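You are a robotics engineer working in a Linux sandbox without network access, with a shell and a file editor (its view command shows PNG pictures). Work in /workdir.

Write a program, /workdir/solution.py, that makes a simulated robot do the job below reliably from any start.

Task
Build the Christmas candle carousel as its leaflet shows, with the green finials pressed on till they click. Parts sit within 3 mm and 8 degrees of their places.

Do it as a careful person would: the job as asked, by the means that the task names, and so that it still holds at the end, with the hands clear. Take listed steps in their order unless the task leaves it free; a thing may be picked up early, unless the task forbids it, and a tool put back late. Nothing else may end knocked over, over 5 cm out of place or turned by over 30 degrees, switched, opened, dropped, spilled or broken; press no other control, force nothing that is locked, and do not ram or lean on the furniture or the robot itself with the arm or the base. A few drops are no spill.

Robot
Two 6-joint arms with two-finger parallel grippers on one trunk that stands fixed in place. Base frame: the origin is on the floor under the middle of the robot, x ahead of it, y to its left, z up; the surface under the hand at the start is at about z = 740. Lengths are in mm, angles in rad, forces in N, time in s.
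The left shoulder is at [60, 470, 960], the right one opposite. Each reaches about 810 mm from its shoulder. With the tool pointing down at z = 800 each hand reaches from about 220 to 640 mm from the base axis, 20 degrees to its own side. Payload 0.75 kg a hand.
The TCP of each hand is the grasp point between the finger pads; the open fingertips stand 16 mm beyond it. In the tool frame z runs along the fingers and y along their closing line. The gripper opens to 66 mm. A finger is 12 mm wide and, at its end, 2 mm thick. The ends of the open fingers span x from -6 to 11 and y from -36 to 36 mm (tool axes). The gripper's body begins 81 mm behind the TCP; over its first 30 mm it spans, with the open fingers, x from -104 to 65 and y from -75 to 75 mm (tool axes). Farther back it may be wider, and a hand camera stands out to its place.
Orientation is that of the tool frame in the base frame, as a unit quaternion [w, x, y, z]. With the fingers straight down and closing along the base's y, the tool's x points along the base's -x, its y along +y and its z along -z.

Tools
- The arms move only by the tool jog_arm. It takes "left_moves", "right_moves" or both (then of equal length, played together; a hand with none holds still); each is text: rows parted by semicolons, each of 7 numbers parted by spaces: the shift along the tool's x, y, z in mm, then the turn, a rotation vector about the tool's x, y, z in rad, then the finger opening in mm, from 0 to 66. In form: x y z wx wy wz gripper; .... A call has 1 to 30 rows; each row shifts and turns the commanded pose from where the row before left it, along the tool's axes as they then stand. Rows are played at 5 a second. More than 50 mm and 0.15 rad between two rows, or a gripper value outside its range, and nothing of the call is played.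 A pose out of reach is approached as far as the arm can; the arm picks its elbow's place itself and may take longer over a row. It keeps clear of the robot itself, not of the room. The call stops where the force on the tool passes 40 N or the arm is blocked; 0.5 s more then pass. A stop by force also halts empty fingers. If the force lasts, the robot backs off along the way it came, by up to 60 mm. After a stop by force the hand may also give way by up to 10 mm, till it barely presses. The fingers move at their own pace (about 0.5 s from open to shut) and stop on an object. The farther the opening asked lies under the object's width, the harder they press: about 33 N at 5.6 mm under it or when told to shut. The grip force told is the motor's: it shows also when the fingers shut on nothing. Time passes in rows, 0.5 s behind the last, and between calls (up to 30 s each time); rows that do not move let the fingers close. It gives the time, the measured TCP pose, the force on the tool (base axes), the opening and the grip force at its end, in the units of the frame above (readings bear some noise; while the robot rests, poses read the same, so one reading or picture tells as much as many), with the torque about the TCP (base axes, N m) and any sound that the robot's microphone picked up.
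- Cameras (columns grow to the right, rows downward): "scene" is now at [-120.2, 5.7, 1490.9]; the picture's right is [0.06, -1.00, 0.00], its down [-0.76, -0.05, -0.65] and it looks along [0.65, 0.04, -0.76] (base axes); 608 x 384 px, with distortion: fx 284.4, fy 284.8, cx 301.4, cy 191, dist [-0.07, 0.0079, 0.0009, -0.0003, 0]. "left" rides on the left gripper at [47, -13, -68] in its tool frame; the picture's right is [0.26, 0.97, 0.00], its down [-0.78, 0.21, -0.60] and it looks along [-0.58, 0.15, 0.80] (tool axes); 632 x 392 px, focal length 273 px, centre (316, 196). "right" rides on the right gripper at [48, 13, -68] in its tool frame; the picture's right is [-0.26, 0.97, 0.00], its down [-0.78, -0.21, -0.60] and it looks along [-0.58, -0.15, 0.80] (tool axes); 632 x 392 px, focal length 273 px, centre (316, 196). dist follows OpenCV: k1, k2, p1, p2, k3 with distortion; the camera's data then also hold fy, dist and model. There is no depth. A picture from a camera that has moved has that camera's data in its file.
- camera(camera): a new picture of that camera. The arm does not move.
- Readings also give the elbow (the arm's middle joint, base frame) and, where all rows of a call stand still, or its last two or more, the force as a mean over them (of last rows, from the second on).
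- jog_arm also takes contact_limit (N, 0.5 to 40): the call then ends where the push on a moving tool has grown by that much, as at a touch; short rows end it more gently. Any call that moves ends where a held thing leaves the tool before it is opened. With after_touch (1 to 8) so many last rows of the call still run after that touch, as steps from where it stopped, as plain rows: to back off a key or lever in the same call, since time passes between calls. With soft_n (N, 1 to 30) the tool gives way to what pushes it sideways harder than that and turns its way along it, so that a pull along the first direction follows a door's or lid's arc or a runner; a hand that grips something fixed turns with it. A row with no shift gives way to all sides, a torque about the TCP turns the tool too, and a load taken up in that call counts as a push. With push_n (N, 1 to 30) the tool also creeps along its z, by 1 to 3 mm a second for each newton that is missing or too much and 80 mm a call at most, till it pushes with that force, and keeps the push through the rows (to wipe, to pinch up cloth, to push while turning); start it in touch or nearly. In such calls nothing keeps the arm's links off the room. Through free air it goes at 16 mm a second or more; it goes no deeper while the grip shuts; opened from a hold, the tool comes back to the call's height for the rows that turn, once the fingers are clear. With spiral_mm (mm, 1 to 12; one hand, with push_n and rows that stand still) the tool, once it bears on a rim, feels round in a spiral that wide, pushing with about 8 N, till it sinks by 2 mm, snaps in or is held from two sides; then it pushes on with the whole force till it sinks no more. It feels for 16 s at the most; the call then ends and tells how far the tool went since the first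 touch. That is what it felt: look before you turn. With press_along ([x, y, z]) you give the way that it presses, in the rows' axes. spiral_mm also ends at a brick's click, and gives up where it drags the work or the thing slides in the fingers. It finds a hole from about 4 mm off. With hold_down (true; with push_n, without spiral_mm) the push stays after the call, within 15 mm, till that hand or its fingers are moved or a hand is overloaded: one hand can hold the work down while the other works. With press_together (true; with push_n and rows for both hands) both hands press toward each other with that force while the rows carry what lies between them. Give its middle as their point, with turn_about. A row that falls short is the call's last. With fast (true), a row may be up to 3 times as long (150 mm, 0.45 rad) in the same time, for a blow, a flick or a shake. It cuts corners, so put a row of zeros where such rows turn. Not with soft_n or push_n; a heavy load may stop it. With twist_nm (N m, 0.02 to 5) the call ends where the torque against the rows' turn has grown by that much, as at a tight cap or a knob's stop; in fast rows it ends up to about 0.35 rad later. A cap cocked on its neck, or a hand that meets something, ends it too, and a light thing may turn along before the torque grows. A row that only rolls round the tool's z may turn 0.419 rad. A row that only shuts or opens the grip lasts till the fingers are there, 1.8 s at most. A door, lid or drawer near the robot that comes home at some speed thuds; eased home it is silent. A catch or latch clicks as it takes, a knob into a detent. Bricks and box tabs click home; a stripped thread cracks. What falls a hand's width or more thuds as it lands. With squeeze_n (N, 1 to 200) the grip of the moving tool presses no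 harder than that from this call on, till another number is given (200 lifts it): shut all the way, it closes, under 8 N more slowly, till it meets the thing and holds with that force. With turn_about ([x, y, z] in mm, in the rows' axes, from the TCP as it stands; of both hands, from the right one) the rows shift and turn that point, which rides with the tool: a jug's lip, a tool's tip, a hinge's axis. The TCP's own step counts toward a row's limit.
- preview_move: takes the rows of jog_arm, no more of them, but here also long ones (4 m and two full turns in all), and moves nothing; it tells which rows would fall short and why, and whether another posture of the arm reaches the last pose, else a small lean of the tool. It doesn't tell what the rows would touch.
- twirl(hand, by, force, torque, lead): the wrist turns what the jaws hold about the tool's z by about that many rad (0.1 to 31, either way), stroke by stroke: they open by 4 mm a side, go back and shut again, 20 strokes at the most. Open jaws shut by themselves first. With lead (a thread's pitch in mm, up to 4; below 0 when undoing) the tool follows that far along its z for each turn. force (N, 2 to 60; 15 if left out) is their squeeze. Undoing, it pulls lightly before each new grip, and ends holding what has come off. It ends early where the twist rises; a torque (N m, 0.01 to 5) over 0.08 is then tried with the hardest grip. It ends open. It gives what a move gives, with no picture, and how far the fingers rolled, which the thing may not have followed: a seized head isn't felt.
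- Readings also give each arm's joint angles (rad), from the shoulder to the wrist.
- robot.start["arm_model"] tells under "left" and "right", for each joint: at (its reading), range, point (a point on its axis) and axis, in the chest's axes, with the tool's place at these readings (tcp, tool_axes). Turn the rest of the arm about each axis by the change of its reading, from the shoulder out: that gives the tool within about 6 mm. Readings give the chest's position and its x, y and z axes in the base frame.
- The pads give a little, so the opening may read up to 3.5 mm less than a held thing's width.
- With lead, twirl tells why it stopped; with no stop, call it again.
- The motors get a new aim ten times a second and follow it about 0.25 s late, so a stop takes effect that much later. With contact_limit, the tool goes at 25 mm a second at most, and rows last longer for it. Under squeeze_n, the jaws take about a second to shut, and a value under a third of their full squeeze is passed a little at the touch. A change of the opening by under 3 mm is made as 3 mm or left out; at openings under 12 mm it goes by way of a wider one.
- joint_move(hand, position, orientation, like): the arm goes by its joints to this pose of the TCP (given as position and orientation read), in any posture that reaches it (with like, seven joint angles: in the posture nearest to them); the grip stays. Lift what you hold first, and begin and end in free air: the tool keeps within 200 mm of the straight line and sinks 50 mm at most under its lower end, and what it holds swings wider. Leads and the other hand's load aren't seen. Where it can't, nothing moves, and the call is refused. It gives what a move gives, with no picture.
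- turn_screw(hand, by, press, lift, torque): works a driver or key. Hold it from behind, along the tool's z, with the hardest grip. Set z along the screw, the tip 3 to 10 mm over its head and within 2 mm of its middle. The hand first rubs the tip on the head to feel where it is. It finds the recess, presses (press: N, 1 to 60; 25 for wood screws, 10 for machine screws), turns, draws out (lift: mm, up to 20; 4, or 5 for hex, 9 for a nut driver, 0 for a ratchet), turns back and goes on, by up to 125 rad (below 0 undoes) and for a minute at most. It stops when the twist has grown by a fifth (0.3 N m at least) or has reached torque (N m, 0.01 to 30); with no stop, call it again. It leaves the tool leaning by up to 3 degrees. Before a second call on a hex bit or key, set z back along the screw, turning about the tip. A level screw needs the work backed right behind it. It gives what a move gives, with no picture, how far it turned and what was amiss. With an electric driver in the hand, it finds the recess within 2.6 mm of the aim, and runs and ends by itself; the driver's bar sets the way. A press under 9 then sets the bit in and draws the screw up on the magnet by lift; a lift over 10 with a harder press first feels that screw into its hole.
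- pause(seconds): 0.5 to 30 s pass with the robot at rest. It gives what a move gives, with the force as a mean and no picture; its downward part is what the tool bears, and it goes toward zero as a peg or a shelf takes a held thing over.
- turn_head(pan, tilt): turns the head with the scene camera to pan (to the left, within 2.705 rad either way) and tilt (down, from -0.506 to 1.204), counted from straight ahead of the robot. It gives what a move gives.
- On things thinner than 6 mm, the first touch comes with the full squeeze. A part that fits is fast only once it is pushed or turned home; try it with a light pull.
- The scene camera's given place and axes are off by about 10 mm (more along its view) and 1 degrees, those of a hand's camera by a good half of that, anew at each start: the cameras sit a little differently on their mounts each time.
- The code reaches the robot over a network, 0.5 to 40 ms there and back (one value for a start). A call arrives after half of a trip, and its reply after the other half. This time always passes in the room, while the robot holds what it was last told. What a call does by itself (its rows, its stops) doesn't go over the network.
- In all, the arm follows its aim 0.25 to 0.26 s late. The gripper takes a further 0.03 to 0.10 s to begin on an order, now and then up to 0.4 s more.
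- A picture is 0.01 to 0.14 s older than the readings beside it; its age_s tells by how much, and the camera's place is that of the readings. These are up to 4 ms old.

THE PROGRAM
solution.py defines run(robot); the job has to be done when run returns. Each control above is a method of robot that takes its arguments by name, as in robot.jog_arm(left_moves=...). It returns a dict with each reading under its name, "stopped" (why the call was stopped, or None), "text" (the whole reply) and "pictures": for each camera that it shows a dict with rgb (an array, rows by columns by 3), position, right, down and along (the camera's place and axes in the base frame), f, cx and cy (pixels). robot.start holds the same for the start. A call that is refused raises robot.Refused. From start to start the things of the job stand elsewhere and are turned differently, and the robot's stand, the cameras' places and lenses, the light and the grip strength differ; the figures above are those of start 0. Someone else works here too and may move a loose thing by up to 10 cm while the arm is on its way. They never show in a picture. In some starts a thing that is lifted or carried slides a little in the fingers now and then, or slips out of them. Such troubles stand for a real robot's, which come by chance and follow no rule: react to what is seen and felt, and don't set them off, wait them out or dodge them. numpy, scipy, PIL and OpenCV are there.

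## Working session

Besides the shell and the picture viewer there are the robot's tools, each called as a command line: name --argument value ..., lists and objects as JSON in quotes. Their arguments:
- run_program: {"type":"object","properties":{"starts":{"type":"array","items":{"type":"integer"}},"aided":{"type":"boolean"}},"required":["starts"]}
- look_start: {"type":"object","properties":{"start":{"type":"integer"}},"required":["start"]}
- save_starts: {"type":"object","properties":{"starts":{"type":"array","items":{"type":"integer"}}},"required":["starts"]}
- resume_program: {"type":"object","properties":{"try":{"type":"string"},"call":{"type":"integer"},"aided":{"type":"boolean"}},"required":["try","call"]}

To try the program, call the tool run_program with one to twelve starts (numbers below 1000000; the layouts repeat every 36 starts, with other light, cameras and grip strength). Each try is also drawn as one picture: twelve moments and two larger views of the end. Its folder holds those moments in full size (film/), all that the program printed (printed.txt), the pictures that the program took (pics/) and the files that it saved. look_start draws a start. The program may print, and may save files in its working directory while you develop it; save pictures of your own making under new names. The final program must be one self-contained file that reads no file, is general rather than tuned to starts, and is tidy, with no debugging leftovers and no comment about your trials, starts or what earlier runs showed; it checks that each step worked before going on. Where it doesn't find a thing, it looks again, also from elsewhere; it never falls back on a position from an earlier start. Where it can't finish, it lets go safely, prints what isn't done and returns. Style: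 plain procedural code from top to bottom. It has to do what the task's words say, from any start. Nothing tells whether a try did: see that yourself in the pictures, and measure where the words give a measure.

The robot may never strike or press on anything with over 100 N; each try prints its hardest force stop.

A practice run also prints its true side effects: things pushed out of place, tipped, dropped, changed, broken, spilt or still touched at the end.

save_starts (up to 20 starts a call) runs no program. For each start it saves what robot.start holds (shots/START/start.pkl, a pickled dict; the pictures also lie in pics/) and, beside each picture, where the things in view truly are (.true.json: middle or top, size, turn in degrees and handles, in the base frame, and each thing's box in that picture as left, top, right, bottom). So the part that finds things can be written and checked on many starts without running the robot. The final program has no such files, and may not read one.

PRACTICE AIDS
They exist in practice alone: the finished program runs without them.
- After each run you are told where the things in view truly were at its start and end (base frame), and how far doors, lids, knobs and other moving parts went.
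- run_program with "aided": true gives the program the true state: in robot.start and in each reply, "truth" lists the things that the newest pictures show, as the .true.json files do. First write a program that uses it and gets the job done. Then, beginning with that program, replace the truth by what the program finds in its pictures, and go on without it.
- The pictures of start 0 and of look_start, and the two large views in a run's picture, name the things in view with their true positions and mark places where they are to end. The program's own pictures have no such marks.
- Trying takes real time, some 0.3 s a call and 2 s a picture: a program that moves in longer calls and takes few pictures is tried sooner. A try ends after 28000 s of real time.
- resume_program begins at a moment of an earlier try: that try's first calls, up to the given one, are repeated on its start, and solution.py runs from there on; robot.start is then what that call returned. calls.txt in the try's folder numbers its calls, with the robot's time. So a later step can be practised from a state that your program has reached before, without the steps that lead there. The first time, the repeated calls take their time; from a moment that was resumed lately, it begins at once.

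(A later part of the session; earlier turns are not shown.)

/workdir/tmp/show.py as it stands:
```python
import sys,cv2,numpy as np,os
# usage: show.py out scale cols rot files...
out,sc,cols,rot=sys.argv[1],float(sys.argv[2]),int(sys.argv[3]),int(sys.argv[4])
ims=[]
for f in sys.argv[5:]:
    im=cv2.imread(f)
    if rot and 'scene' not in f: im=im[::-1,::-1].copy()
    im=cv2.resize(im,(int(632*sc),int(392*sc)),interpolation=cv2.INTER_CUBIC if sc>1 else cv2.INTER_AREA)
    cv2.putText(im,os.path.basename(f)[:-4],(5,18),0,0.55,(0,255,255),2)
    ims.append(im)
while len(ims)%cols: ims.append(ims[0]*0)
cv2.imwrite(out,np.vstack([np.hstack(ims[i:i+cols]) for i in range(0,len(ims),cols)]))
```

```bash
cd /workdir && cat src/i_calibrate.py src/j_plan.py
```

```text
# ---------------------------------------------------------------- calibrating the arms

def find_layout(robot):
    """Finds the base and the boards with the head's camera."""
    SURROUNDINGS[:] = [node(shift([560, 0, TABLE_TOP]), slab(400, 900, -40, 0, PALE)),
                       node(shift([0, 0, TABLE_TOP]), slab(175, 560, 0, 160))]
    SURROUNDINGS.extend(node(shift(arm['shoulder']), slab(60, 60, -80, 45)) for arm in ARMS)
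    SURROUNDINGS.append(node(shift([560, 0, TABLE_TOP]), slab(130, 600, 0, 180)))
    for arm in ARMS:
        park(arm)
    for pan, tilt in ((0, 0.85), (0.2, 0.75), (-0.2, 0.95)):
        hear(robot.turn_head(pan=pan, tilt=tilt))
        view = look_from_head(robot)
        THINGS.clear()
        for kind in ('board', 'base', 'rack'):
            unused = dict(view, free=view['free'] & ~covered_by(view, THINGS, 0))
            for score, T in guesses(unused, kind)[:1]:
                if score > 0.2:
                    THINGS.append(make_thing(kind, T))
                    fit([view], THINGS[-1:], [loosely(THINGS[-1], 10, 0.1, 0.001, 0.1)], backdrop(), (3, 3, 2))
        if len(THINGS) == 3:
            return view
    raise Trouble('the base and the boards are not to be seen')


def find_mount(arm):
    """Finds where the camera sits on the hand from how it sees the fingers; tells whether they were clear."""
    view = look(arm, masked=False)
    tool = view['parent']
    shifts = grid(np.arange(-10, 11, 1.5), np.arange(-10, 11, 1.5), np.arange(-26, 27, 2))
    edges, colours = likeness(view, tool, [], -shifts @ world(view)[:3, :3].T)
    view['T'] = view['T'] @ shift(shifts[np.argmax(edges * colours)])
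    fit([view], [tool], [(view, [5, 5, 5, 0.006, 0.006, 0.006])], reaches=(8, 6, 4, 3, 2, 2))
    dbg('mount', arm['name'], between(arm['mount'], view['T']) * [1, 1, 1, 1e3, 1e3, 1e3], tool['share'])
    dbg_draw('fingers', [view], [tool])
    if tool['share'] > 0.3:
        arm.update(mount=view['T'], tint=table_tint(view))
    return tool['share'] > 0.3


def take_fix(arm, view):
    """Notes where the tool stands to the base, as this view shows it."""
    base, tool = the('base'), view['parent']
    T = seek(view, base, 56, 24, (-0.08, 0, 0.08)) if len(arm['fixes']) < 4 else seek(view, base, 20, 8)
    tool['T'] = base['T'] @ inverse(T) @ tool['T']
    for reaches in ((12, 10, 8, 6), (6, 4, 3, 2, 2)):
        spread = fit([view], [base], [(tool, [20, 20, 20, 0.08, 0.08, 0.08])], backdrop(), reaches)
    dbg(base['share'] < 0.65 and ('fix', arm['name'], base['share'], between(tool_at(arm, arm['q']), tool['T'])))
    dbg_draw('fix', [view], [base])
    if base['share'] > 0.55:
        spread = spread + np.diag(np.square([0.25, 0.25, 0.25, 0.001, 0.001, 0.001]))
        arm['fixes'].append((arm['q'], inverse(base['T']) @ tool['T'], inverse(np.linalg.cholesky(spread))))


def solve_fixes():
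    """Finds the arms' errors and the place of the base that best explain all fixes; returns the worst misfit."""
    base = the('base')
    start = base['T']
    own_spread = [0.02, 0.012, 0.012, 0.06, 0.04, 0.05, 1.2, 1, 1.5, 0.008, 0.008, 0.001, 3, 3, 3, 0.007, 0.007, 0.001]
    spread = np.r_[own_spread, own_spread, 30, 30, 0.1]

    def misses(x):
        values = x * spread
        base['T'] = start @ shift([values[36], values[37], 0]) @ rz(values[38])
        found = [x]
        for arm, (offsets, flange, footing) in zip(ARMS, values[:36].reshape(2, 3, 6)):
            arm.update(offsets=offsets, flange=twist(flange),
                       footing=shift(arm['shoulder']) @ twist(footing) @ shift(-arm['shoulder']))
            if arm['fixes']:
                q, seen, weight = map(np.array, zip(*arm['fixes']))
                found.append((weight @ between(base['T'] @ seen, tool_at(arm, q))[..., None]).ravel())
        return np.concatenate(found)

    return np.abs(misses(least_squares(misses, np.zeros(39), loss='soft_l1', f_scale=2.5, max_nfev=25).x)).max()


def calibrate(arm):
    """Looks at the base in postures that differ as much as may be."""
    middle = heart(the('base'))
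    poses, q, _ = outlooks(arm, middle, (190, 250, 320, 390), (-0.5, 0, 0.5))
    q = q[(strain(arm, q, steering=False) < 1) & (np.abs(q[:, 3]) < 1.7) & (np.abs(q[:, 5]) < 2.3)]
    q = q[room(arm, q, 66, obstacles(), None, 14) > 11]
    taken, mounted = [], False
    goal = viewpoint(arm, middle, (250, 300, 350), 0.9, heading(middle - arm['shoulder']))
    while len(arm['fixes']) < 12 and len(taken) < 17:
        taken.append(goal)
        if route(arm, goal):
            travel(arm, goal)
            grip(arm, 66)
            mounted = mounted or find_mount(arm)
            if mounted:
                take_fix(arm, look(arm))
                solve_fixes()
        novelty = length((q[:, None] - taken) * [2, 2, 1.5, 1, 1, 0.7]).min(1)
        goal = q[np.argmin(np.abs(novelty - 1.2 * (len(arm['fixes']) + 0.3)))]
    misfit = solve_fixes()
    dbg('offsets', arm['name'], len(taken), misfit, arm['offsets'] * 1e3, the('base')['T'][:3, 3])
    if len(arm['fixes']) < 9 or misfit > 6:
        raise Trouble('the %s arm could not be calibrated' % arm['name'])


def survey(robot):
    """Calibrates the arms and finds all things."""
    ARMS[:] = [make_arm(robot, 'left', 1), make_arm(robot, 'right', -1)]
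    hear(robot.pause(seconds=0.5))
    head = find_layout(robot)
    base, rack, board = the('base'), the('rack'), the('board')
    middle = shift(base['T'][:3, 3])
    back_wall = node(middle @ shift([150, 0, 0]) @ ry(0.4) @ shift([100, 0, 0]), slab(100, 900, 0, 400))
    unseen = [node(middle @ shift([0, 450, 0]), slab(320, 340, 0, 140)),
              node(middle @ shift([0, -450, 0]), slab(320, 330, 0, 180))]
    SURROUNDINGS[-1:] = [node(shift(board['T'][:3, 3] + [300, -425, 0]), slab(300, 200, 0, 600)), back_wall] + unseen
    for arm in ARMS:
        calibrate(arm)
        park(arm)
    for item in (head, rack, board):
        item['T'] = shift(base['T'][:3, 3]) @ inverse(middle) @ item['T']
    right = [look_at(ARMS[1], heart(board) + [x, y, 0], (250, 290, 330), slope, azimuth)
             for x, y, slope, azimuth in ((0, 0, 0.85, 0), (-30, 0, 1.4, 0.5), (40, 0, 0.9, 1.3))]
    park(ARMS[1])
    left = [look_at(ARMS[0], heart(rack) + [x, y, 0], (240, 280, 320), slope, azimuth)
            for x, y, slope, azimuth in ((0, 0, 0.8, 0), (-80, 0, 1.4, 0), (70, -70, 1.4, 0), (110, 0, 0.9, -1.4),
                                         (60, 170, 1.5, 0), (90, 190, 0.4, 0), (90, 230, 0.9, 1.2))]
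    dbg_save('surveyed')
    if not (track(left, rack, 45, (-0.04, 0, 0.04)) and track(right, board, 45, (-0.04, 0, 0.04))):
        raise Trouble('the boards are not to be seen from the hands')
    fit([head], flat_things(), [(head, [20, 20, 20, 0.03, 0.03, 0.03])], backdrop(), (8, 6, 4, 3, 2))
    THINGS.append(make_thing('leaflet', shift(base['T'][:3, 3] + [185, -40, 0]) @ ry(0.56)))
    del SURROUNDINGS[-2:]
    if track([head], the('leaflet'), 140, np.arange(-0.16, 0.17, 0.04)):
        SURROUNDINGS.pop()
    stock_rack(left)
    fit(left, [rack] + every('pillar') + every('candle'), [loosely(rack, 3, 0.5, 0.002, 0.03)], backdrop(), (4, 3, 2))
    for part in every('pillar') + every('candle'):
        part['sure'] = refine(left, part) > 0.5
        dbg('stock', part['kind'], part['T'][:3, 3], support(best_views(left, part, 5), part))
    find_cloth(left + [head])
    hunt(('platform', 'cross', 'rotor'), heart(board), right)
    hunt(('singer', 'finial'), heart(rack), left)
# ---------------------------------------------------------------- choosing grasps and ways

def handling(gates, period, sides):
    """How a kind of part is handled. The gates are the heights over its seat at which it meets a hole or pin, and
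    it fits again after a turn by the period. It is taken by its sides at (height, half width, how far the TCP stays
    short of its axis, least, best and most degrees between fingers and axis, cost)."""
    grasps = [(rise(height) @ ry(-np.radians(tilt)), short, 2 * radius, cost + abs(tilt - best) / 120)
              for height, radius, short, least, best, most, cost in sides for tilt in np.arange(least, most + 1, 7.5)]
    places, short, widths, costs = map(np.array, zip(*grasps))
    return dict(gates=gates, period=period, widths=widths, costs=costs,
                grasps=places @ POINTING_DOWN @ shift([-PAD_X, 0, 0]) @ rise(-short))


ANY_TURN, TURNS, BACK_OFF, STAGE_COST = 1e-6, 48, 45.0, 1.5
FAILED_HOLDS = []
HANDLING = dict(
    platform=handling([11], 2 * np.pi / 3, [(62, 6.85, 6, 30, 35, 70, 0), (40, 6.85, 6, 37.5, 45, 60, 0.1)]),
    singer=handling([9.4], ANY_TURN, [(18, 8.9, 6, -60, 25, 75, 0), (18, 8.9, 10.5, -120, 25, 150, 0.3),
                                      (8, 9.2, 10.5, 60, 90, 180, 0.8), (46, 5.6, 11, -90, 25, 120, 1.2)]),
    pillar=handling([11], ANY_TURN, [(88, 8.4, 5, -60, 20, 90, 0), (78, 8.3, 11, 45, 60, 120, 0.8)]),
    cross=handling([56.4, 17.5], np.pi / 2, [(16.5, 12.5, 10, -45, 0, 45, 0)]),
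    finial=handling([10], ANY_TURN, [(7.5, 8.3, 10, -60, 0, 75, 0), (8, 8.3, 12, -120, 0, 180, 0.3)]),
    candle=handling([11.3], ANY_TURN, [(55, 7, 8, -60, 20, 90, 0), (45, 7, 12, 45, 60, 120, 0.8)]),
    rotor=handling([15], np.pi / 4, [(26, 8.9, 10, -45, 0, 45, 0)]),
    cup=handling([], 2 * np.pi, [(8, 10.2, 12, -30, 0, 30, 0)]),
    lump=handling([], 2 * np.pi, [(6.5, half, 12, -30, 0, 30, half / 40) for half in (9, 12, 19, 25)]),
    knob=handling([], ANY_TURN, [(30.8, 0, 6, 74, 74, 74, 0), (30.8, 0, 6, -70, -70, -70, 0.2), (23.4, 0, 16, 0, 0, 0, 0.6)]))


def facing(T, like, period):
    """The pose T, turned about its axis by so many periods that it is most like the other."""
    D = inverse(T) @ like
    a = np.arctan2(D[1, 0] - D[0, 1], D[0, 0] + D[1, 1])
    return T @ rz(a - wrap(a, period))


def seats(kind):
    """Where the parts of a kind belong."""
    base, gates = the('base'), HANDLING[kind]['gates']
    if kind == 'platform':
        leftward = heading(apply(inverse(world(base)), ARMS[0]['shoulder']))
        return [node(rise(38.2) @ rz(leftward - wrap(leftward, np.pi / 6)), None, base, gates=gates)]
    if kind == 'cross':
        return [node(rise(131.6) @ rz(np.pi / 4), None, base, gates=gates)]
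    if kind == 'finial':
        return [node(rise(120.3), None, pillar, gates=gates) for pillar in every('pillar')]
    bearer, places, height = dict(singer=('platform', PEGS, 0), pillar=('base', SOCKETS, 20.1),
                                  candle=('base', CUPS, 21.5), rotor=('platform', [(0, 0)], 136))[kind]
    return [node(shift([x, y, height]), None, the(bearer), gates=gates) for x, y in places]


def free_seats(kind):
    """The empty seats, the farthest from the rack's side first."""
    taken = [world(part) for part in every(kind) if part['seated']]
    free = [seat for seat in seats(kind) if all(length((T - world(seat))[:3, 3]) > 12 for T in taken)]
    return sorted(free, key=lambda seat: -length(world(seat)[:3, 3] - ARMS[0]['shoulder']))


def offset(part, place):
    """Shift and tilt of a part from a place."""
    return between(facing(world(place), world(part), HANDLING[part['kind']]['period']), world(part))


def sits(part, place):
    """Whether a part is at a place. A finial stands higher till it is pressed home."""
    off = offset(part, place)
    return length(off[:3] * [1, 1, 0.4 if part['kind'] == 'finial' else 1]) < 2.7 and length(off[3:5]) < 0.12


def headroom(place):
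    """How far above a place a part is clear of it."""
    return max(place.get('gates', []) + [12]) + 16


def holds(part, place, ignored=()):
    """All ways to hold a part at a place: costs and openings by arm, bend of the wrist, turn and grasp."""
    about, T = HANDLING[part['kind']], world(place)
    for arm in ARMS:
        if arm['held'] is part:
            about = dict(about, grasps=inverse(part['T'])[None], widths=np.array([part['width']]), costs=np.zeros(1))
    if about['period'] == ANY_TURN and lean(T) > 0.2:
        T = T @ rz(heading(T[2]))
    at = T @ rz(around(TURNS))[:, None] @ about['grasps']
    path = np.array([at, at @ rise(-0.3 * BACK_OFF), at @ rise(-BACK_OFF),
                     rise(0.4 * headroom(place)) @ at, rise(headroom(place)) @ at])
    if place is part and lean(T) > 0.2:
        path = rise(np.clip(sunk(part), -1, 5)) @ path
    things = obstacles(part, *ignored)
    tried = sum(1.5 * np.exp(-(((at - failed) * [2, 2, 2, 0.05]) ** 2).sum((2, 3))) for failed in FAILED_HOLDS)
    costs, openings = np.full((2, 2, 2) + at.shape[:2], np.inf)
    for a, b in np.ndindex(2, 2):
        q = joints_for(ARMS[a], path, 1 - 2 * b)
        cost = strain(ARMS[a], q).max(0) + about['costs'] + tried + 0.3 * b
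        turn, grasp = np.nonzero((cost < 6) & (np.abs(q - q[0]).max((0, 3)) < 0.7) & (at[..., 2, 2] < -0.05))
        for gap in (2.5, 4.5, 8) if len(turn) else ():
            width = about['widths'][grasp] + 2 * gap
            clear = room(ARMS[a], q[0, turn, grasp], width, things)
            few = clear > 0.6
            clear[few] = np.minimum(clear[few], room(ARMS[a], q[1:, turn[few], grasp[few]], width[few], things).min(0))
            total = np.where(clear > 0.6, cost[turn, grasp] + 2.5 / np.maximum(clear, 0.6) + 2 / gap - 0.5, np.inf)
            better = total < costs[a, b, turn, grasp]
            costs[a, b, turn[better], grasp[better]] = total[better]
            openings[a, b, turn[better], grasp[better]] = width[better]
    steps = max(round(about['period'] / (2 * np.pi) * TURNS), 1)
    alike = costs.reshape(2, -1, steps, len(about['grasps']))
    return dict(part=part, place=place, tools=at, widths=about['widths'], openings=openings, alike=alike,
                least=alike.min(1))


def best_hold(table, a, step, grasp):
    """The best of the holds for this arm and grasp that have the part turned by this step within its period."""
    b, turn = divmod(table['alike'][a, :, step, grasp].argmin() * table['least'].shape[1] + step, TURNS)
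    dbg('hold', table['part']['kind'], ARMS[a]['name'], 'at', world(table['place'])[:3, 3].round(), 'lean %.0f' % np.degrees(lean(world(table['place']))), 'grasp', grasp, 'alpha %.0f' % np.degrees(angle(-table['tools'][turn, grasp][:3, 2], world(table['place'])[:3, 2])), 'bent', 1 - 2 * b, 'open', table['openings'][a, b, turn, grasp], 'cost', table['least'][a, step, grasp])
    return dict(place=table['place'], tool=table['tools'][turn, grasp], bent=1 - 2 * b,
                width=table['widths'][grasp], opening=table['openings'][a, b, turn, grasp])


def carry_between(start, end):
    """The best way to take a part from one place to another: the arm, and a hold for each end."""
    choice = np.unravel_index((start['least'] + end['least']).argmin(), start['least'].shape)
    return ARMS[choice[0]], best_hold(start, *choice), best_hold(end, *choice)


def easiest(handles, extra=0, ignored=()):
    """The arm and the hold that take one of these handles most easily, each with its extra cost."""
    tables = [holds(handle, handle, ignored) for handle in handles]
    costs = np.array([table['least'].min() for table in tables]) + extra
    if np.isinf(costs.min()):
        raise Trouble('there is no room for the hand')
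    return carry_between(*[tables[costs.argmin()]] * 2)[:2]


def stages(part):
    """Places where a part can be put down for a new grasp or for the other hand."""
    kind = part['kind']
    if kind == 'platform':
        return [part['home']] if 'home' in part else []
    if kind == 'pillar' or kind == 'candle' and not free_seats('finial'):
        cups = [dict(cup, T=cup['T'] @ rise(-1.0 * (kind == 'pillar')), gates=HANDLING[kind]['gates'])
                for cup in seats('candle')]
        return [cup for cup in cups if distances(apply(world(cup), [0, 0, 35]), resting(part)) > 8]
    corners = np.concatenate([apply(world(the(flat)), SHAPES[flat]['lines'][:, :3]) for flat in ('rack', 'board')])
    edges = ConvexHull(corners[:, :2]).equations
    places = grid(range(280, 600, 12), range(-300, 520, 12), [0])
    places = places[(places[:, :2] @ edges[:, :2].T + edges[:, 2]).max(1) < -15]
    places[:, 2] = floor_under(places)
    even = (floor_under(places[:, None] + np.c_[ring(32, 12), np.zeros(12)]) == places[:, 2:]).all(1)
    places = places[even & (distances(places, every('base')) > 40)]
    free = distances(places + [0, 0, 10], resting(part, *flat_things()) + SURROUNDINGS[1:], 110)
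    merit = np.where(free > 45, free - 0.12 * length(places - heart(the('base'))), -np.inf)
    lying = [rz(a) @ ry(KINDS[kind]['tilts'][1]) for a in around(4)] if kind in ('singer', 'finial') else []
    found = []
    while np.isfinite(merit.max(initial=-np.inf)) and len(found) < 6 * (1 + len(lying)):
        best = places[merit.argmax()]
        merit[length(places - best) < 85] = -np.inf
        found += [node(standing_on(kind, shift(best) @ stance, best[2]), gates=[]) for stance in [np.eye(4)] + lying]
    return found


def link_costs(starts, ends):
    return np.array([[(start['least'] + end['least']).min() for end in ends] for start in starts])


def stage_holds(part, away_from, by):
    """The holds at all stages for a part that are this far from those things."""
    taken = np.array([world(thing)[:3, 3] for thing in away_from])
    return [holds(make_thing(part['kind'], None), place) for place in stages(part)
            if length(taken - world(place)[:3, 3]).min() > by]


def plan(parts, seat):
    """The next carry on the best way of one of the parts to the seat, or None if there is no way."""
    nearest = min(parts, key=lambda part: length((world(part) - world(seat))[:3, 3]))
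    starts, ends, rest = [holds(part, part) for part in parts], [holds(nearest, seat)], np.zeros(1)
    if link_costs(starts, ends).min() > 2 * STAGE_COST:
        ends += stage_holds(min(starts, key=lambda start: start['least'].min())['part'], parts, 45)
        onward, rest = link_costs(ends, ends) + STAGE_COST, np.r_[0, np.full(len(ends) - 1, np.inf)]
        for _ in range(3):
            rest = np.minimum(rest, (onward + rest).min(1))
    total = link_costs(starts, ends) + rest
    first, second = np.unravel_index(total.argmin(), total.shape)
    dbg('plan', parts[0]['kind'], 'total', total.min(1), 'direct', total[:, 0], 'pick', np.array([s['least'].min() for s in starts]), 'seat', ends[0]['least'].min((1, 2)))
    return carry_between(starts[first], ends[second]) if np.isfinite(total.min()) else None


def plan_aside(parts, away_from):
    """The easiest carry of one of the parts to a stage away from those things, or None."""
    starts = [holds(part, part) for part in parts]
    pairs = [(start, end) for start in starts for end in stage_holds(start['part'], away_from, 100)]
    costs = [link_costs([start], [end]).min() + lean(world(end['place'])) for start, end in pairs]
    return carry_between(*pairs[np.argmin(costs)]) if np.isfinite(min(costs, default=np.inf)) else None


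def plan_clearing(part):
    """A carry that takes a loose neighbour out of the way to a part, or None if that is of no use."""
    gap = lambda other: length((heart(other) - heart(part))[:2])
    near = sorted((other for other in resting(part) if other['kind'] in ('pillar', 'candle', 'singer', 'finial')
                   and not other['seated'] and gap(other) < 130), key=gap)[:6]
    groups = [group for count in range(4) for group in combinations(near, count)]
    group = min(groups, key=lambda group: holds(part, part, group)['least'].min() + 2 * len(group))
    dbg('clearing', [(other['kind'], heart(other).round()) for other in group])
    return plan_aside(group, [part])


def plan_held(arm, places):
    """A hold that puts the held part on one of the places, the earlier ones preferred."""
    a = int(arm is ARMS[1])
    tables = [holds(arm['held'], place) for place in places]
    costs = [table['least'][a, 0, 0] + STAGE_COST * (k > 0) for k, table in enumerate(tables)]
    if np.isinf(min(costs, default=np.inf)):
        raise Trouble('there is no place for the %s' % arm['held']['kind'])
    return best_hold(tables[np.argmin(costs)], a, 0, 0)


def plan_drag(part):
    """The arm, the hold and the motion that draw a lying part away from what it touches."""
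    middle = apply(world(part), part['shape']['middle'])
    floor = floor_under(middle)
    arm, hold = easiest([node(inverse(world(part)) @ shift([*middle[:2] + aside, floor]), None, part, kind='lump')
                         for aside in np.r_[[(0, 0)], ring(4, 6)]], [0] + [0.7] * 6)
    near = [thing for thing in obstacles(part) if distances(np.r_[middle[:2], floor - 3], [thing]) > 0]
    moves = np.concatenate([np.c_[ring(way, 24), np.zeros(24)] for way in (1, 20, 40, 60)])
    passed = np.multiply.outer(np.linspace(0, 1, 7), moves)
    gaps = distances(middle + passed, near, 45)
    q = joints_for(arm, shift(passed) @ hold['tool'], hold['bent'])
    fine = ((room(arm, q, hold['opening'], near) > 0) & np.isfinite(strain(arm, q)) & (gaps > min(gaps[0, 0], 25) - 2)
            & (floor_under(middle + 1.5 * passed) == floor))
    cost = strain(arm, q[-1], steering=False) * 5 + 0.1 * length(moves) - gaps[-1]
    dbg('drag', part['kind'], middle, moves[np.where(fine.all(0), cost, np.inf).argmin()], fine.all(0).sum())
    return arm, hold, shift(moves[np.where(fine.all(0), cost, np.inf).argmin()])
```

```bash
cd /workdir && cat src/k_skills.py src/z_main.py; cat build.py; cat dev/ed.py; cat lg
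```

```text
# ---------------------------------------------------------------- taking and setting parts

def approach(arm, hold):
    """Brings the open fingers round the part, checking on the way that it is where it was seen."""
    part, views = hold['place'], []
    period, seen = HANDLING[part['kind']]['period'], world(part)
    watched = part if among(part, THINGS) else part['parent']
    park(other_arm(arm))
    grip(arm, hold['opening'])
    travel(arm, joints_for(arm, hold['tool'] @ rise(-BACK_OFF), hold['bent']))
    watched['sure'] = False
    for short in (20, 0):
        jog(arm, np.zeros((1, 6)))
        views.append(look(arm))
        fit(views, [watched], [loosely(watched, 1.2, 0.8, 0.02, 0.02)], backdrop(), (8, 5, 3, 2))
        pose = facing(world(part), seen, period)
        dbg('approach', part['kind'], support(views[-1:], watched), between(seen, pose))
        dbg_draw('approach', views[-1:], [watched])
        if support(views[-1:], watched) < 0.3 or length((pose - seen)[:3, 3]) > 4:
            back_off(arm, 25 - short)
            raise Trouble('the %s is not where it was' % part['kind'])
        miss = settle(arm, pose @ inverse(seen) @ hold['tool'] @ rise(-short), 4.0)
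    if miss > 3.5:
        back_off(arm)
        raise Trouble('the fingers did not get round the %s' % part['kind'])


def back_off(arm, by=BACK_OFF):
    glide(arm, tool_at(arm, arm['q']) @ rise(-by))


def check_grip(arm):
    part = arm['held']
    if arm['width'] < 4 or arm['width'] > part['width'] + 5:
        raise Trouble('the %s is not in the fingers' % part['kind'])


def pick(arm, hold):
    part = hold['place']
    approach(arm, hold)
    grip(arm, 0)
    part.setdefault('home', node(world(part), gates=HANDLING[part['kind']]['gates']))
    hang(part, node(tool_at(arm, arm['q'])), world(part))
    arm['held'] = part
    part.update(seated=False, width=hold['width'])
    dbg('gripped', arm['width'], hold['width'], part['T'][:3, 3])
    check_grip(arm)
    glide(arm, rise(headroom(part)) @ tool_at(arm, arm['q']), 5.0)
    check_grip(arm)


def drag(arm, hold, motion):
    """Grips a thing and slides it over what it rests on."""
    approach(arm, hold)
    grip(arm, 0)
    aim = goal = motion @ tool_at(arm, arm['q'])
    for _ in range(3):
        glide(arm, aim, 4.0)
        miss = between(tool_at(arm, arm['q']), goal)
        dbg('  drag miss', miss, arm['width'])
        aim = shift(np.clip(0.6 * goal[:3, :3] @ miss[:3], -3, 3) * [1, 1, 0]) @ aim
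    thing = hold['place']['parent']
    hang(thing, None, motion @ world(thing))
    grip(arm, hold['opening'])
    back_off(arm)


def post_watcher(arm, hold):
    """Sends the other hand to watch the place from the side; tells whether there was room for it."""
    at, place = hold['tool'], hold['place']
    stops = joints_for(arm, np.array([at, at @ rise(-BACK_OFF), rise(headroom(place) + 20) @ at]), hold['bent'])
    others = [bulk for q in stops for bulk in arm_bulk(arm, q)]
    middle = apply(world(place), arm['held']['shape']['middle'])
    nearest = 110 + arm['held']['shape']['reach']
    sideways = heading(middle - (at @ arm['mount'])[:3, 3]) + np.array([-1.57, 1.57])
    try:
        travel(other_arm(arm), viewpoint(other_arm(arm), middle, nearest + np.array([0, 35, 70, 110, 160]), 0.5, sideways,
                                         others, [place['parent']], apply(world(place), [(0, 0, 12), (0, 0, 30)])))
    except Trouble:
        return False
    grip(other_arm(arm), 66)
    return True


def carousel():
    return [thing for thing in THINGS if among(the('base'), lineage(thing))]


def in_hand(part):
    """A held part with the spread of its pose, as fit wants it: it turns most easily between the pads."""
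    back = part['T'][:3, :3].T
    axes = np.block([[back, back @ np.cross(np.eye(3), part['T'][:3, 3] - [PAD_X, 0, 10]).T], [0 * back, back]])
    return part, axes @ np.diag(np.square([2, 1, 2, 0.03, 0.08, 0.03])) @ axes.T


def find_in_hand(views, part):
    """Finds how a part lies in the fingers after it has slid."""
    start, pads = part['T'], shift([PAD_X, 0, 10])
    trials = [(1.15 * part['edge_hits'] * part['share'], start)]
    for x, z, a in grid((-6, 0, 6), (-6, 0, 6), np.arange(-0.6, 0.7, 0.2)):
        part['T'] = pads @ ry(a) @ inverse(pads) @ shift([x, 0, z]) @ start
        fit(views, [part], [in_hand(part)], backdrop() + [part['parent']], (9, 6, 3, 2))
        trials.append((part['edge_hits'] * part['share'], part['T']))
    part['T'] = max(trials, key=lambda trial: trial[0])[1]
    dbg('in hand', trials[0][0] / 1.15, max(t[0] for t in trials[1:]), between(start, part['T']))


def measure(arms, part, place):
    """Fits the part and the place where it is to go to new pictures from these arms, the working one first."""
    views = [look(arm) for arm in arms]
    tools, held = [view['parent'] for view in views], arms[0]['held'] is part
    others = [thing for thing in carousel() if thing is not part]
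    for thing in others:
        if thing['seated']:
            home = facing(world(thing['seat']), world(thing), ANY_TURN)
            thing['T'] = thing['T'] @ twist(0.5 * between(world(thing), home))
    first = part['T']
    for attempt in range(4):
        before = part['T']
        free = [(tool, TOOL_DOUBT) for tool in tools] + [loosely(the('base'), 2, 0.1, 0.001, 0.02)]
        free += [loosely(thing, 0.6, 0.4, 0.006, 0.1) for thing in others if thing['kind'] in ('platform', 'pillar', 'cross')]
        free += [in_hand(part) if held else loosely(part, 2, 2, 0.04, 0.1)]
        fit(views, [part, tools[0]] + others, free, backdrop(), (9, 6, 4, 3, 2))
        if held and attempt == 0 and part['share'] < 0.6:
            find_in_hand(views, part)
        if length((part['T'] - before)[:3, 3]) < 1.2:
            break
    arms[0]['trim'] = tools[0]['T'] @ inverse(tool_at(arms[0], arms[0]['q'])) @ arms[0]['trim']
    dbg('measure', part['kind'], attempt, part['share'], 'base', the('base')['share'], 'shift', between(first, part['T']), 'off', offset(part, place), 'F', arms[0]['force'])
    dbg_draw('measure', views, [part] + carousel())
    return views


def feed(arms, part, place):
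    """Lowers the held part onto its place, lining it up before each gate."""
    arm = arms[0]
    for _ in range(8 + 10 * len(place['gates'])):
        check_grip(arm)
        measure(arms, part, place)
        goal = facing(world(place), world(part), HANDLING[part['kind']]['period'])
        seated = goal @ inverse(part['T'])
        off = (world(part) - goal)[:3, 3]
        gate = max([gate for gate in place['gates'] if off[2] > gate - 2.5], default=0)
        if not gate and (place['gates'] or off[2] < 11):
            glide(arm, rise(-1) @ seated, 2.5)
            dbg('down', (tool_at(arm, arm['q']) - seated)[:3, 3], arm['force'])
            return goal
        if off[2] < gate + 1:
            glide(arm, rise(4) @ tool_at(arm, arm['q']), 3.0)
            glide(arm, rise(gate + 8) @ seated, 3.0)
        elif off[2] > gate + 11 or length(off[:2]) > 2.5:
            glide(arm, rise(gate + 5.5) @ seated, 3.0)
        else:
            heights = np.linspace(off[2] - 0.5, max(gate - 7, 1), 8)
            follow(arm, joints_for(arm, rise(heights) @ seated, wrist_bent(arm, arm['q'])))
    raise Trouble('the %s does not go in' % part['kind'])


def set_down(arm, hold):
    """Carries the held part to its place and feeds it in, and looks whether it rests there."""
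    part, place = arm['held'], hold['place']
    travel(arm, joints_for(arm, rise(headroom(place)) @ hold['tool'], hold['bent']))
    arms = [arm] + [other_arm(arm)] * post_watcher(arm, hold)
    let_go(arm, hold['opening'], place['parent'], feed(arms, part, place))
    views = measure(arms, part, place)
    part['sure'] = support(views, part) > 0.3 and sits(part, place)
    dbg('RESULT', part['kind'], part['sure'], support(views, part), offset(part, place))


def let_go(arm, opening, parent, T):
    hang(arm['held'], parent, T)
    arm['held'] = None
    grip(arm, opening)
    back_off(arm)


def clicks():
    """How many catches were heard to take and not to let go again."""
    return SOUNDS.count('snap') + SOUNDS.count('click') - SOUNDS.count('pop')


def press(arm, T, point):
    """Pushes straight down with a point of the tool at T, ever harder, till it clicks. Each joint is sent as far
    beyond its place as it gives under the push, so that the hand does not wander off sideways."""
    aim, bent, before = T, wrist_bent(arm, arm['q']), clicks()
    for push in range(0, 34, 3):
        q = joints_for(arm, aim, bent)
        arms = -levers(arm, q, point)[:, 2]
        sag, friction = play_of(arm, q)
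        steer(arm, [q + sag + push * arms * GIVE + friction * np.clip(arms / 50, -1, 1)])
        drift = apply(tool_at(arm, arm['q']), point) - apply(T, point)
        dbg('  press', push, drift, arm['force'], between(T, tool_at(arm, arm['q']))[3:] * 1e3)
        aim = shift(-drift * [0.6, 0.6, 0]) @ aim
        if clicks() > before or arm['command'] is None or length(drift) > 9:
            break


def press_home(finial):
    """Lays the fingers on the top of a finial that stands on its pin, and presses it home."""
    knob = node(rise(120.3), None, finial['parent'], kind='knob')
    arm, hold = easiest([knob], 0, [finial])
    FAILED_HOLDS.append(hold['tool'])
    park(other_arm(arm))
    grip(arm, 4)
    travel(arm, joints_for(arm, rise(headroom(knob)) @ hold['tool'], hold['bent']))
    settle(arm, rise(6) @ hold['tool'], 4.0)
    press(arm, hold['tool'], apply(inverse(hold['tool']) @ world(knob), [0, 0, 24]))
    glide(arm, rise(headroom(knob)) @ hold['tool'], 4.0)
# ---------------------------------------------------------------- the job

STEPS = ('platform', 'singer', 'pillar', 'cross', 'finial', 'candle', 'rotor')


def find_base(reach, spins):
    """Looks for the base from above and from the side; returns the views."""
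    base = the('base')
    views = [view_of(heart(base), (240, 280, 330, 400), slope, ignored=carousel()) for slope in (1.3, 0.7)]
    if not track(views, base, reach, spins):
        raise Trouble('the base is not to be found')
    return views


def turn_base():
    """Turns the base a little and draws it nearer by a cup, or the hand could not get at the far cup."""
    base = the('base')
    if 'goal' not in base:
        turn = np.clip(wrap(np.radians(24) - heading(base['T'][:3, 0]), np.pi / 2), -0.42, 0.42)
        moves = np.array([(-way * np.cos(a), way * np.sin(a), 0) for way, a in grid((0, 20, 36), np.arange(-0.9, 1, 0.15))])
        passed = base['T'][:3, 3] + [0, 0, 9] + np.multiply.outer((0.3, 0.6, 1), moves)
        gaps = distances(passed, resting(base)).min(0) - 104.6
        base['goal'] = shift(moves[np.argmin(moves[:, 0] - 8 * np.minimum(gaps, 6) - 0.2 * gaps)]) @ base['T'] @ rz(turn)
    cups = [node(shift([x, y, 18.3]), None, base, kind='cup') for x, y in CUPS]
    for _ in range(3):
        off = between(base['goal'], base['T'])
        dbg('base off', off)
        if length(off[:2]) < 9 and abs(off[5]) < 0.07:
            return
        ways = np.array([length(((base['goal'] - base['T']) @ cup['T'])[:3, 3]) for cup in cups])
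        drag(*easiest(cups, -3 * ways / ways.max()), base['goal'] @ inverse(base['T']))
        find_base(45, np.arange(-0.45, 0.2, 0.05))


def note_if_seated(part, seat):
    """Tells whether a part was seen on the seat, and then notes that it belongs to the carousel."""
    part['seated'] = part['sure'] and sits(part, seat)
    if part['seated']:
        hang(part, seat['parent'], world(part))
        part['seat'] = seat
    return part['seated']


def carry(arm, take, put):
    """Takes a part from one place to another. A hold at which this fails is shunned from then on."""
    part = take['place']
    FAILED_HOLDS.append(take['tool'])
    pick(arm, take)
    FAILED_HOLDS[-1] = put['tool']
    set_down(arm, put)
    if put['place']['gates'] and not part['sure']:
        raise Trouble('the %s does not sit right' % part['kind'])
    FAILED_HOLDS.pop()


def fasten_finials():
    """Presses the finials on their pins, the newest first, till each was heard to click."""
    finials = sorted((finial for finial in every('finial') if finial['seated']), key=lambda finial: finial['presses'])
    for finial in finials[:1] + finials:
        if clicks() < len(finials):
            finial['presses'] += 1
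            press_home(finial)
    if clicks() < len(finials):
        raise Trouble('a finial does not click')


def loose_parts(kind):
    """The parts of a kind that are yet to be set, all of them seen closely."""
    for _ in range(8):
        hunt([kind], heart(the('base')), [])
        doubtful = [part for part in every(kind) if not part['sure']]
        if not doubtful:
            return [part for part in every(kind) if not part['seated']]
        examine(doubtful[0])
    raise Trouble('a %s is not to be seen clearly' % kind)


def hemmed_in_finials():
    """The finials so near the base that the hands could not get at them once the pillars stand."""
    if all(distances(heart(finial), every('base')) > 90 for finial in every('finial')):
        return []
    finials = loose_parts('finial')
    SURROUNDINGS.append(node(the('base')['T'], make_shape(bulk=posts(SOCKETS, 13, 0, 165) + posts([(0, 0)], 60, 0, 165))))
    hemmed_in = [finial for finial in finials if holds(finial, finial, every('pillar'))['least'].min() > 3]
    SURROUNDINGS.pop()
    return [finial for finial in hemmed_in if distances(heart(finial), every('base')) < 90]


def draw_out(parts):
    """Draws one of the parts that lie too near something to be taken into the open; tells whether it did."""
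    for part in sorted(parts, key=lambda part: part['drags']):
        if part['drags'] < 3 and lean(world(part)) > 0.4:
            try:
                chosen = plan_drag(part)
            except Trouble:
                continue
            part['drags'] += 1
            drag(*chosen)
            return True
    return False


def advance(kind):
    """Makes one move that brings a part of this kind nearer to its seat."""
    if kind == 'pillar' and len(free_seats(kind)) == 2:
        finials = hemmed_in_finials()
        aside = plan_aside(finials, seats('pillar'))
        if aside:
            carry(*aside)
        if aside or draw_out(finials):
            return
    parts, seat = loose_parts(kind), free_seats(kind)[0]
    if any(note_if_seated(part, seat) for part in parts):
        return
    chosen = plan(parts, seat)
    if chosen is None and draw_out(parts):
        return
    chosen = chosen or next(filter(None, map(plan_clearing, parts)), None)
    if chosen is None:
        for part in parts:
            part['sure'] = False
        raise Trouble('there is no way to set a %s' % kind)
    carry(*chosen)
    note_if_seated(chosen[1]['place'], seat)


def inspect():
    """Looks whether the parts that were set, and are not held fast by now, still sit; tells whether all do."""
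    views, seated = find_base(12, (0,)), [part for part in THINGS if part['seated']]
    latest = max((part['kind'] for part in seated), key=STEPS.index, default=None)
    fast = latest == 'finial' and clicks() >= len(seats('finial')) - len(free_seats('finial'))
    for part in seated:
        dbg('inspect', part['kind'], support(views, part))
        if part['kind'] in (latest, 'candle') and not fast and support(views, part) < 0.3:
            part['sure'] = False
            examine(part)
            note_if_seated(part, part['seat'])
    return all(part['seated'] for part in seated)


def free_hands():
    """Puts down what a hand still holds, notes what it has lost, and draws both hands back."""
    for arm in ARMS:
        part = arm['held']
        if part is not None and arm['width'] < 4:
            fallen = tool_at(arm, arm['q']) @ part['T']
            hang(part, None, standing_on(part['kind'], fallen, floor_under(fallen[:3, 3])))
            arm['held'] = None
        elif part is not None:
            glide(arm, rise(headroom(part['home'])) @ tool_at(arm, arm['q']), 4.0)
            park(other_arm(arm))
            set_down(arm, plan_held(arm, stages(part)))
    for arm in ARMS:
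        get_clear(arm)
        park(arm)


def undone():
    return [kind for kind in STEPS if sum(part['seated'] for part in every(kind)) < KINDS[kind]['count']]


def build(robot):
    """Works through the leaflet's steps; after any trouble it frees the hands and looks the work over."""
    troubles, upset = 0, False
    for number in range(70):
        dbg_save('s%d' % number)
        try:
            if upset or not undone():
                free_hands()
                upset = False
                if inspect() and not undone():
                    return
            elif undone()[0] == 'platform':
                turn_base()
            if undone():
                advance(undone()[0])
            fasten_finials()
        except (Trouble, robot.Refused) as trouble:
            dbg('TROUBLE', trouble)
            troubles, upset = troubles + 1, True
            if troubles > 6:
                raise


def run(robot):
    survey(robot)
    dbg_save('found')
    build(robot)
    for arm in ARMS:
        park(arm)
import glob,sys,re,ast
def source(dev,extra=None):
    s='\n\n'.join(open(f).read() for f in sorted(glob.glob('/workdir/src/*.py')))
    if dev: return s+'\n\n'+open('/workdir/dev/hooks.py').read()+('\n'+open(extra).read() if extra else '')+'\nrun=dbg_wrap(run)\n'
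    drop=set()
    for n in ast.walk(ast.parse(s)):
        if isinstance(n,ast.Expr) and isinstance(n.value,ast.Call) and getattr(n.value.func,'id','').startswith('dbg'):
            drop|=set(range(n.lineno,n.end_lineno+1))
    return ''.join(l for i,l in enumerate(s.splitlines(True),1) if i not in drop).replace(' as refusal:',':')
if __name__=='__main__':
    dev=sys.argv[1]=='dev'
    s=source(dev,sys.argv[2] if len(sys.argv)>2 else None);compile(s,'s','exec')
    open('/workdir/solution.py','w').write(s);print(len(s.splitlines()),'lines')
import re,glob
def path(f): return glob.glob('/workdir/src/%s_*.py'%f)[0] if len(f)==1 else f
def sub(f,a,b,n=1):
    f=path(f);s=open(f).read();assert a in s,(f,a);open(f,'w').write(s.replace(a,b,n))
def redef(f,name,new=''):
    f=path(f);s=open(f).read();i=re.search(r'^def %s\('%name,s,re.M).start();j=re.search(r'\n\n\n(?=\S)|\Z',s[i:]).end()+i
    open(f,'w').write((s[:i]+(new.strip('\n')+'\n\n\n' if new else '')+s[j:]).rstrip('\n')+'\n')
def add(f,new):
    f=path(f);s=open(f).read();open(f,'w').write(s.rstrip('\n')+'\n\n\n'+new.strip('\n')+'\n')
#!/bin/bash
# lg RUN [from-pattern]
f=$(ls -d /workdir/runs/$(printf %03d ${1%_*})_*start${1#*_})/log.txt
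sed -n "/${2:-.}/,\$p" $f | grep -v "^  \|^Trace\|^$\|${X:-settle}" | sed 's/np.float64//g;s/  */ /g;s/\[ /[/g;s/ \]/]/g' | cut -c1-${W:-190}
```

```bash
cd /workdir && cat dev/common.py dev/hooks.py dev/show.py dev/resume.py; ls dev; ls runs | tail -14; ls runs/025_*start102 | head -30
```

```text
import sys,pickle,glob,os,time,json
sys.path.insert(0,'/workdir/tmp');sys.path.insert(0,'/workdir')
def dbg(*a): pass
dbg_view=dbg_draw=dbg_save=dbg
for f in sorted(glob.glob('/workdir/src/*.py')): exec(compile(open(f).read(),f,'exec'))
np.set_printoptions(precision=2,suppress=True,linewidth=200)
from showlog import mosaic
exec(open('/workdir/dev/draw.py').read())
def truth(s):
    seen={}
    for f in glob.glob(f'/workdir/shots/{s%36}/pics/*.true.json'):
        for t in json.load(open(f))['things']: seen[t['name'],tuple(t['centre'])]=t
    return list(seen.values())
def rundir(r):
    if '_' not in str(r): return sorted(glob.glob(f'/workdir/runs/*_start{r}'))[-1]
    a,b=r.split('_');return glob.glob(f'/workdir/runs/{int(a):03d}_*start{b}')[0]
def load(r):
    global D
    D=pickle.load(open(rundir(r)+'/log.pkl','rb'));return D
def restore(k=-1):
    if isinstance(k,str): k=[i for i,s in enumerate(D['states']) if s[0].startswith(k)][-1]
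    a,t,s=pickle.loads(D['states'][k][2]);ARMS[:]=a;THINGS[:]=t;SURROUNDINGS[:]=s
    for t in THINGS: t['shape']=SHAPES[t['kind']];t.setdefault('drags',0);t.setdefault('presses',0)
def getview(i,T=None):
    d=D['views'][i];rgb=cv2.imdecode(d['jpg'],1)
    if d['arm'] is None: v=make_view(rgb,d['f'],d['centre'],d['T'] if T is None else T)
    else:
        if isinstance(T,str): T=tool_at(ARMS[d['arm']=='right'],d['q'])@d['mount']
        tool=node((d['T'] if T is None else T)@inverse(d['mount']),finger_shape(d['width']))
        v=make_view(rgb,d['f'],d['centre'],d['mount'],tool);v['free']&=~covered_by(v,[tool],3)
    v['rgb']=rgb;v['id']=i;return v
import pickle,traceback,time,os
np.set_printoptions(precision=2,suppress=True,linewidth=220)
DBG=dict(log=[],views=[],draws=[],calls=0,t=0,states=[],moves=[])
def dbg(*a):
    if not a or a[0] is None or a[0] is False or a[0] is np.False_: return
    if len(a)==1 and isinstance(a[0],tuple): a=a[0]
    DBG['log'].append('[c%d v%d] '%(DBG['calls'],len(DBG['views'])-1)+' '.join('%.2f'%x if isinstance(x,(float,np.floating)) else str(x) for x in a))
def dbg_view(view,rgb,arm):
    view['id']=len(DBG['views'])
    DBG['views'].append(dict(jpg=cv2.imencode('.jpg',np.clip(rgb+.5,0,255).astype(np.uint8),[cv2.IMWRITE_JPEG_QUALITY,98,cv2.IMWRITE_JPEG_SAMPLING_FACTOR,cv2.IMWRITE_JPEG_SAMPLING_FACTOR_444])[1],f=view['f'],centre=view['centre'],T=world(view),arm=arm and arm['name'],q=arm and arm['q'],width=arm and arm['width'],mount=arm and arm['mount'],command=arm and arm['command'],call=DBG['calls']))
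def dbg_draw(tag,views,things):
    DBG['draws'].append(dict(tag=tag,views=[(v['id'],world(v)) for v in views],things=[(t.get('kind'),world(t)) for t in things],scene=[(t['kind'],world(t)) for t in THINGS if not any(t is o for o in things)]))
def dbg_state():
    return pickle.dumps(([{k:v for k,v in a.items() if k!='robot'} for a in ARMS],THINGS,SURROUNDINGS))
def dbg_save(tag):
    DBG['states'].append((tag,DBG['calls'],dbg_state()));dbg('SAVE',tag)
class DbgRobot:
    def __init__(s,r): s.r=r;s.start=r.start;s.Refused=r.Refused
    def __getattr__(s,n):
        def f(**k):
            DBG['calls']+=1
            DBG['moves'].append(('refused',k,{}))
            r=getattr(s.r,n)(**k);DBG['moves'].pop()
            if 'time' in r: DBG['t']=r['time']
            DBG['moves'].append((n,k,{a:b for a,b in r.items() if a!='pictures'}))
            return r
        return f
def dbg_wrap(run):
    def f(robot):
        t0=time.time()
        try: run(DbgRobot(robot))
        except Exception: dbg(traceback.format_exc());print(traceback.format_exc().splitlines()[-1])
        dbg('END calls',DBG['calls'],'robot s',DBG['t'],'real',time.time()-t0,'cpu',time.process_time());print(DBG['log'][-1])
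        dbg_save('end')
        open('log.txt','w').write('\n'.join(DBG['log'])+'\n');pickle.dump(DBG,open('log.pkl','wb'))
    return f
# show.py run scale cols view ids...   (scale>5: crop round the first thing; suffix r = raw)
from common import *
D=load(sys.argv[1]);sc=float(sys.argv[2]);ims=[];labels=[]
for a in sys.argv[4:]:
    i=int(a.rstrip('r'));dr=[d for d in D['draws'] if any(k==i for k,_ in d['views'])]
    if dr:
        d=dr[-1];v=getview(i,dict(d['views'])[i])
        if d['tag']=='fingers': v['free'][:]=True
        mk=lambda L:[node(T,SHAPES[k] if k else v['parent']['shape']) for k,T in L]
        th=mk(d['things']);box=None;s=sc
        if sc>5:
            c=apply(inverse(world(v))@th[0]['T'],th[0]['shape']['middle']);r=(th[0]['shape']['reach']+15)*v['f']/max(c[2],50);c=project(v,c);s=sc/(2*r);box=(c[0]-r,c[1]-r,2*r+1e-6,2*r+1e-6)
        ims.append(draw(v,[] if a[-1]=='r' else th,mk(d['scene']),s,box));labels.append(f"{i} {d['tag']}")
    else:
        v=getview(i);ims.append(draw(v,[],[],sc) if sc<5 else draw(v,[],[],sc/392,(120,0,392.001,392.001)));labels.append(str(i))
ims=[cv2.resize(m,ims[0].shape[1::-1]) for m in ims]
mosaic(ims,int(sys.argv[3]),'/workdir/tmp/a.png',labels)
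# resume.py RUN TAG 'code'  -> builds solution.py that restores the state and runs code
from common import *
import base64,zlib,subprocess
D=load(sys.argv[1]);tag,call,state=[s for s in D['states'] if s[0]==sys.argv[2]][-1]
code=sys.argv[3] if len(sys.argv)>3 else 'build(robot)'
open('/workdir/tmp/x_resume.py','w').write(f'''
import base64,zlib
def run(robot):
    a,t,s=pickle.loads(zlib.decompress(base64.b64decode({base64.b64encode(zlib.compress(state))!r})))
    ARMS[:]=a;THINGS[:]=t;SURROUNDINGS[:]=s
    for x in THINGS: x['shape']=SHAPES[x['kind']];x.setdefault('drags',0);x.setdefault('presses',0)
    for x in ARMS:
        x['robot']=robot
        for k,v in make_arm(robot,x['name'],x['side']).items(): x.setdefault(k,v)
    SOUNDS[:]=['snap']*sum(x['seated'] and x['presses']>0 for x in every('finial'))
    DBG['calls']={call}
    {code}
''')
subprocess.run(['python3','/workdir/build.py','dev','/workdir/tmp/x_resume.py']);print(rundir(sys.argv[1]),'call',call)
basecams.pkl
common.py
draw.py
ed.py
g_arm.py
g_arm2.py
g_arm3.py
g_base.py
g_candle.py
g_fing.py
g_fing2.py
g_fing3.py
g_fing4.py
g_hand.py
g_intr.py
g_parts.py
g_parts2.py
g_rotor.py
g_small.py
g_small2.py
g_small3.py
hooks.py
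mock.py
resume.py
show.py
t_block.py
t_boards.py
t_cal.py
t_calls.py
t_col.py
t_col2.py
t_col3.py
t_dbg.py
t_find.py
t_hand.py
t_jm.py
t_joints.py
t_knob.py
t_moved.py
t_plan.py
t_rect.py
t_refuse.py
t_scene.py
t_seat.py
t_stat.py
t_stiff.py
t_when.py
x_post.py
x_small.py
x_survey.py
023_start16
024_start16
025_start100
025_start101
025_start102
025_start103
025_start104
025_start105
025_start106
025_start107
025_start108
025_start109
025_start110
025_start111
calls.txt
film
film.png
log.pkl
log.txt
pics
printed.txt
solution.py
```

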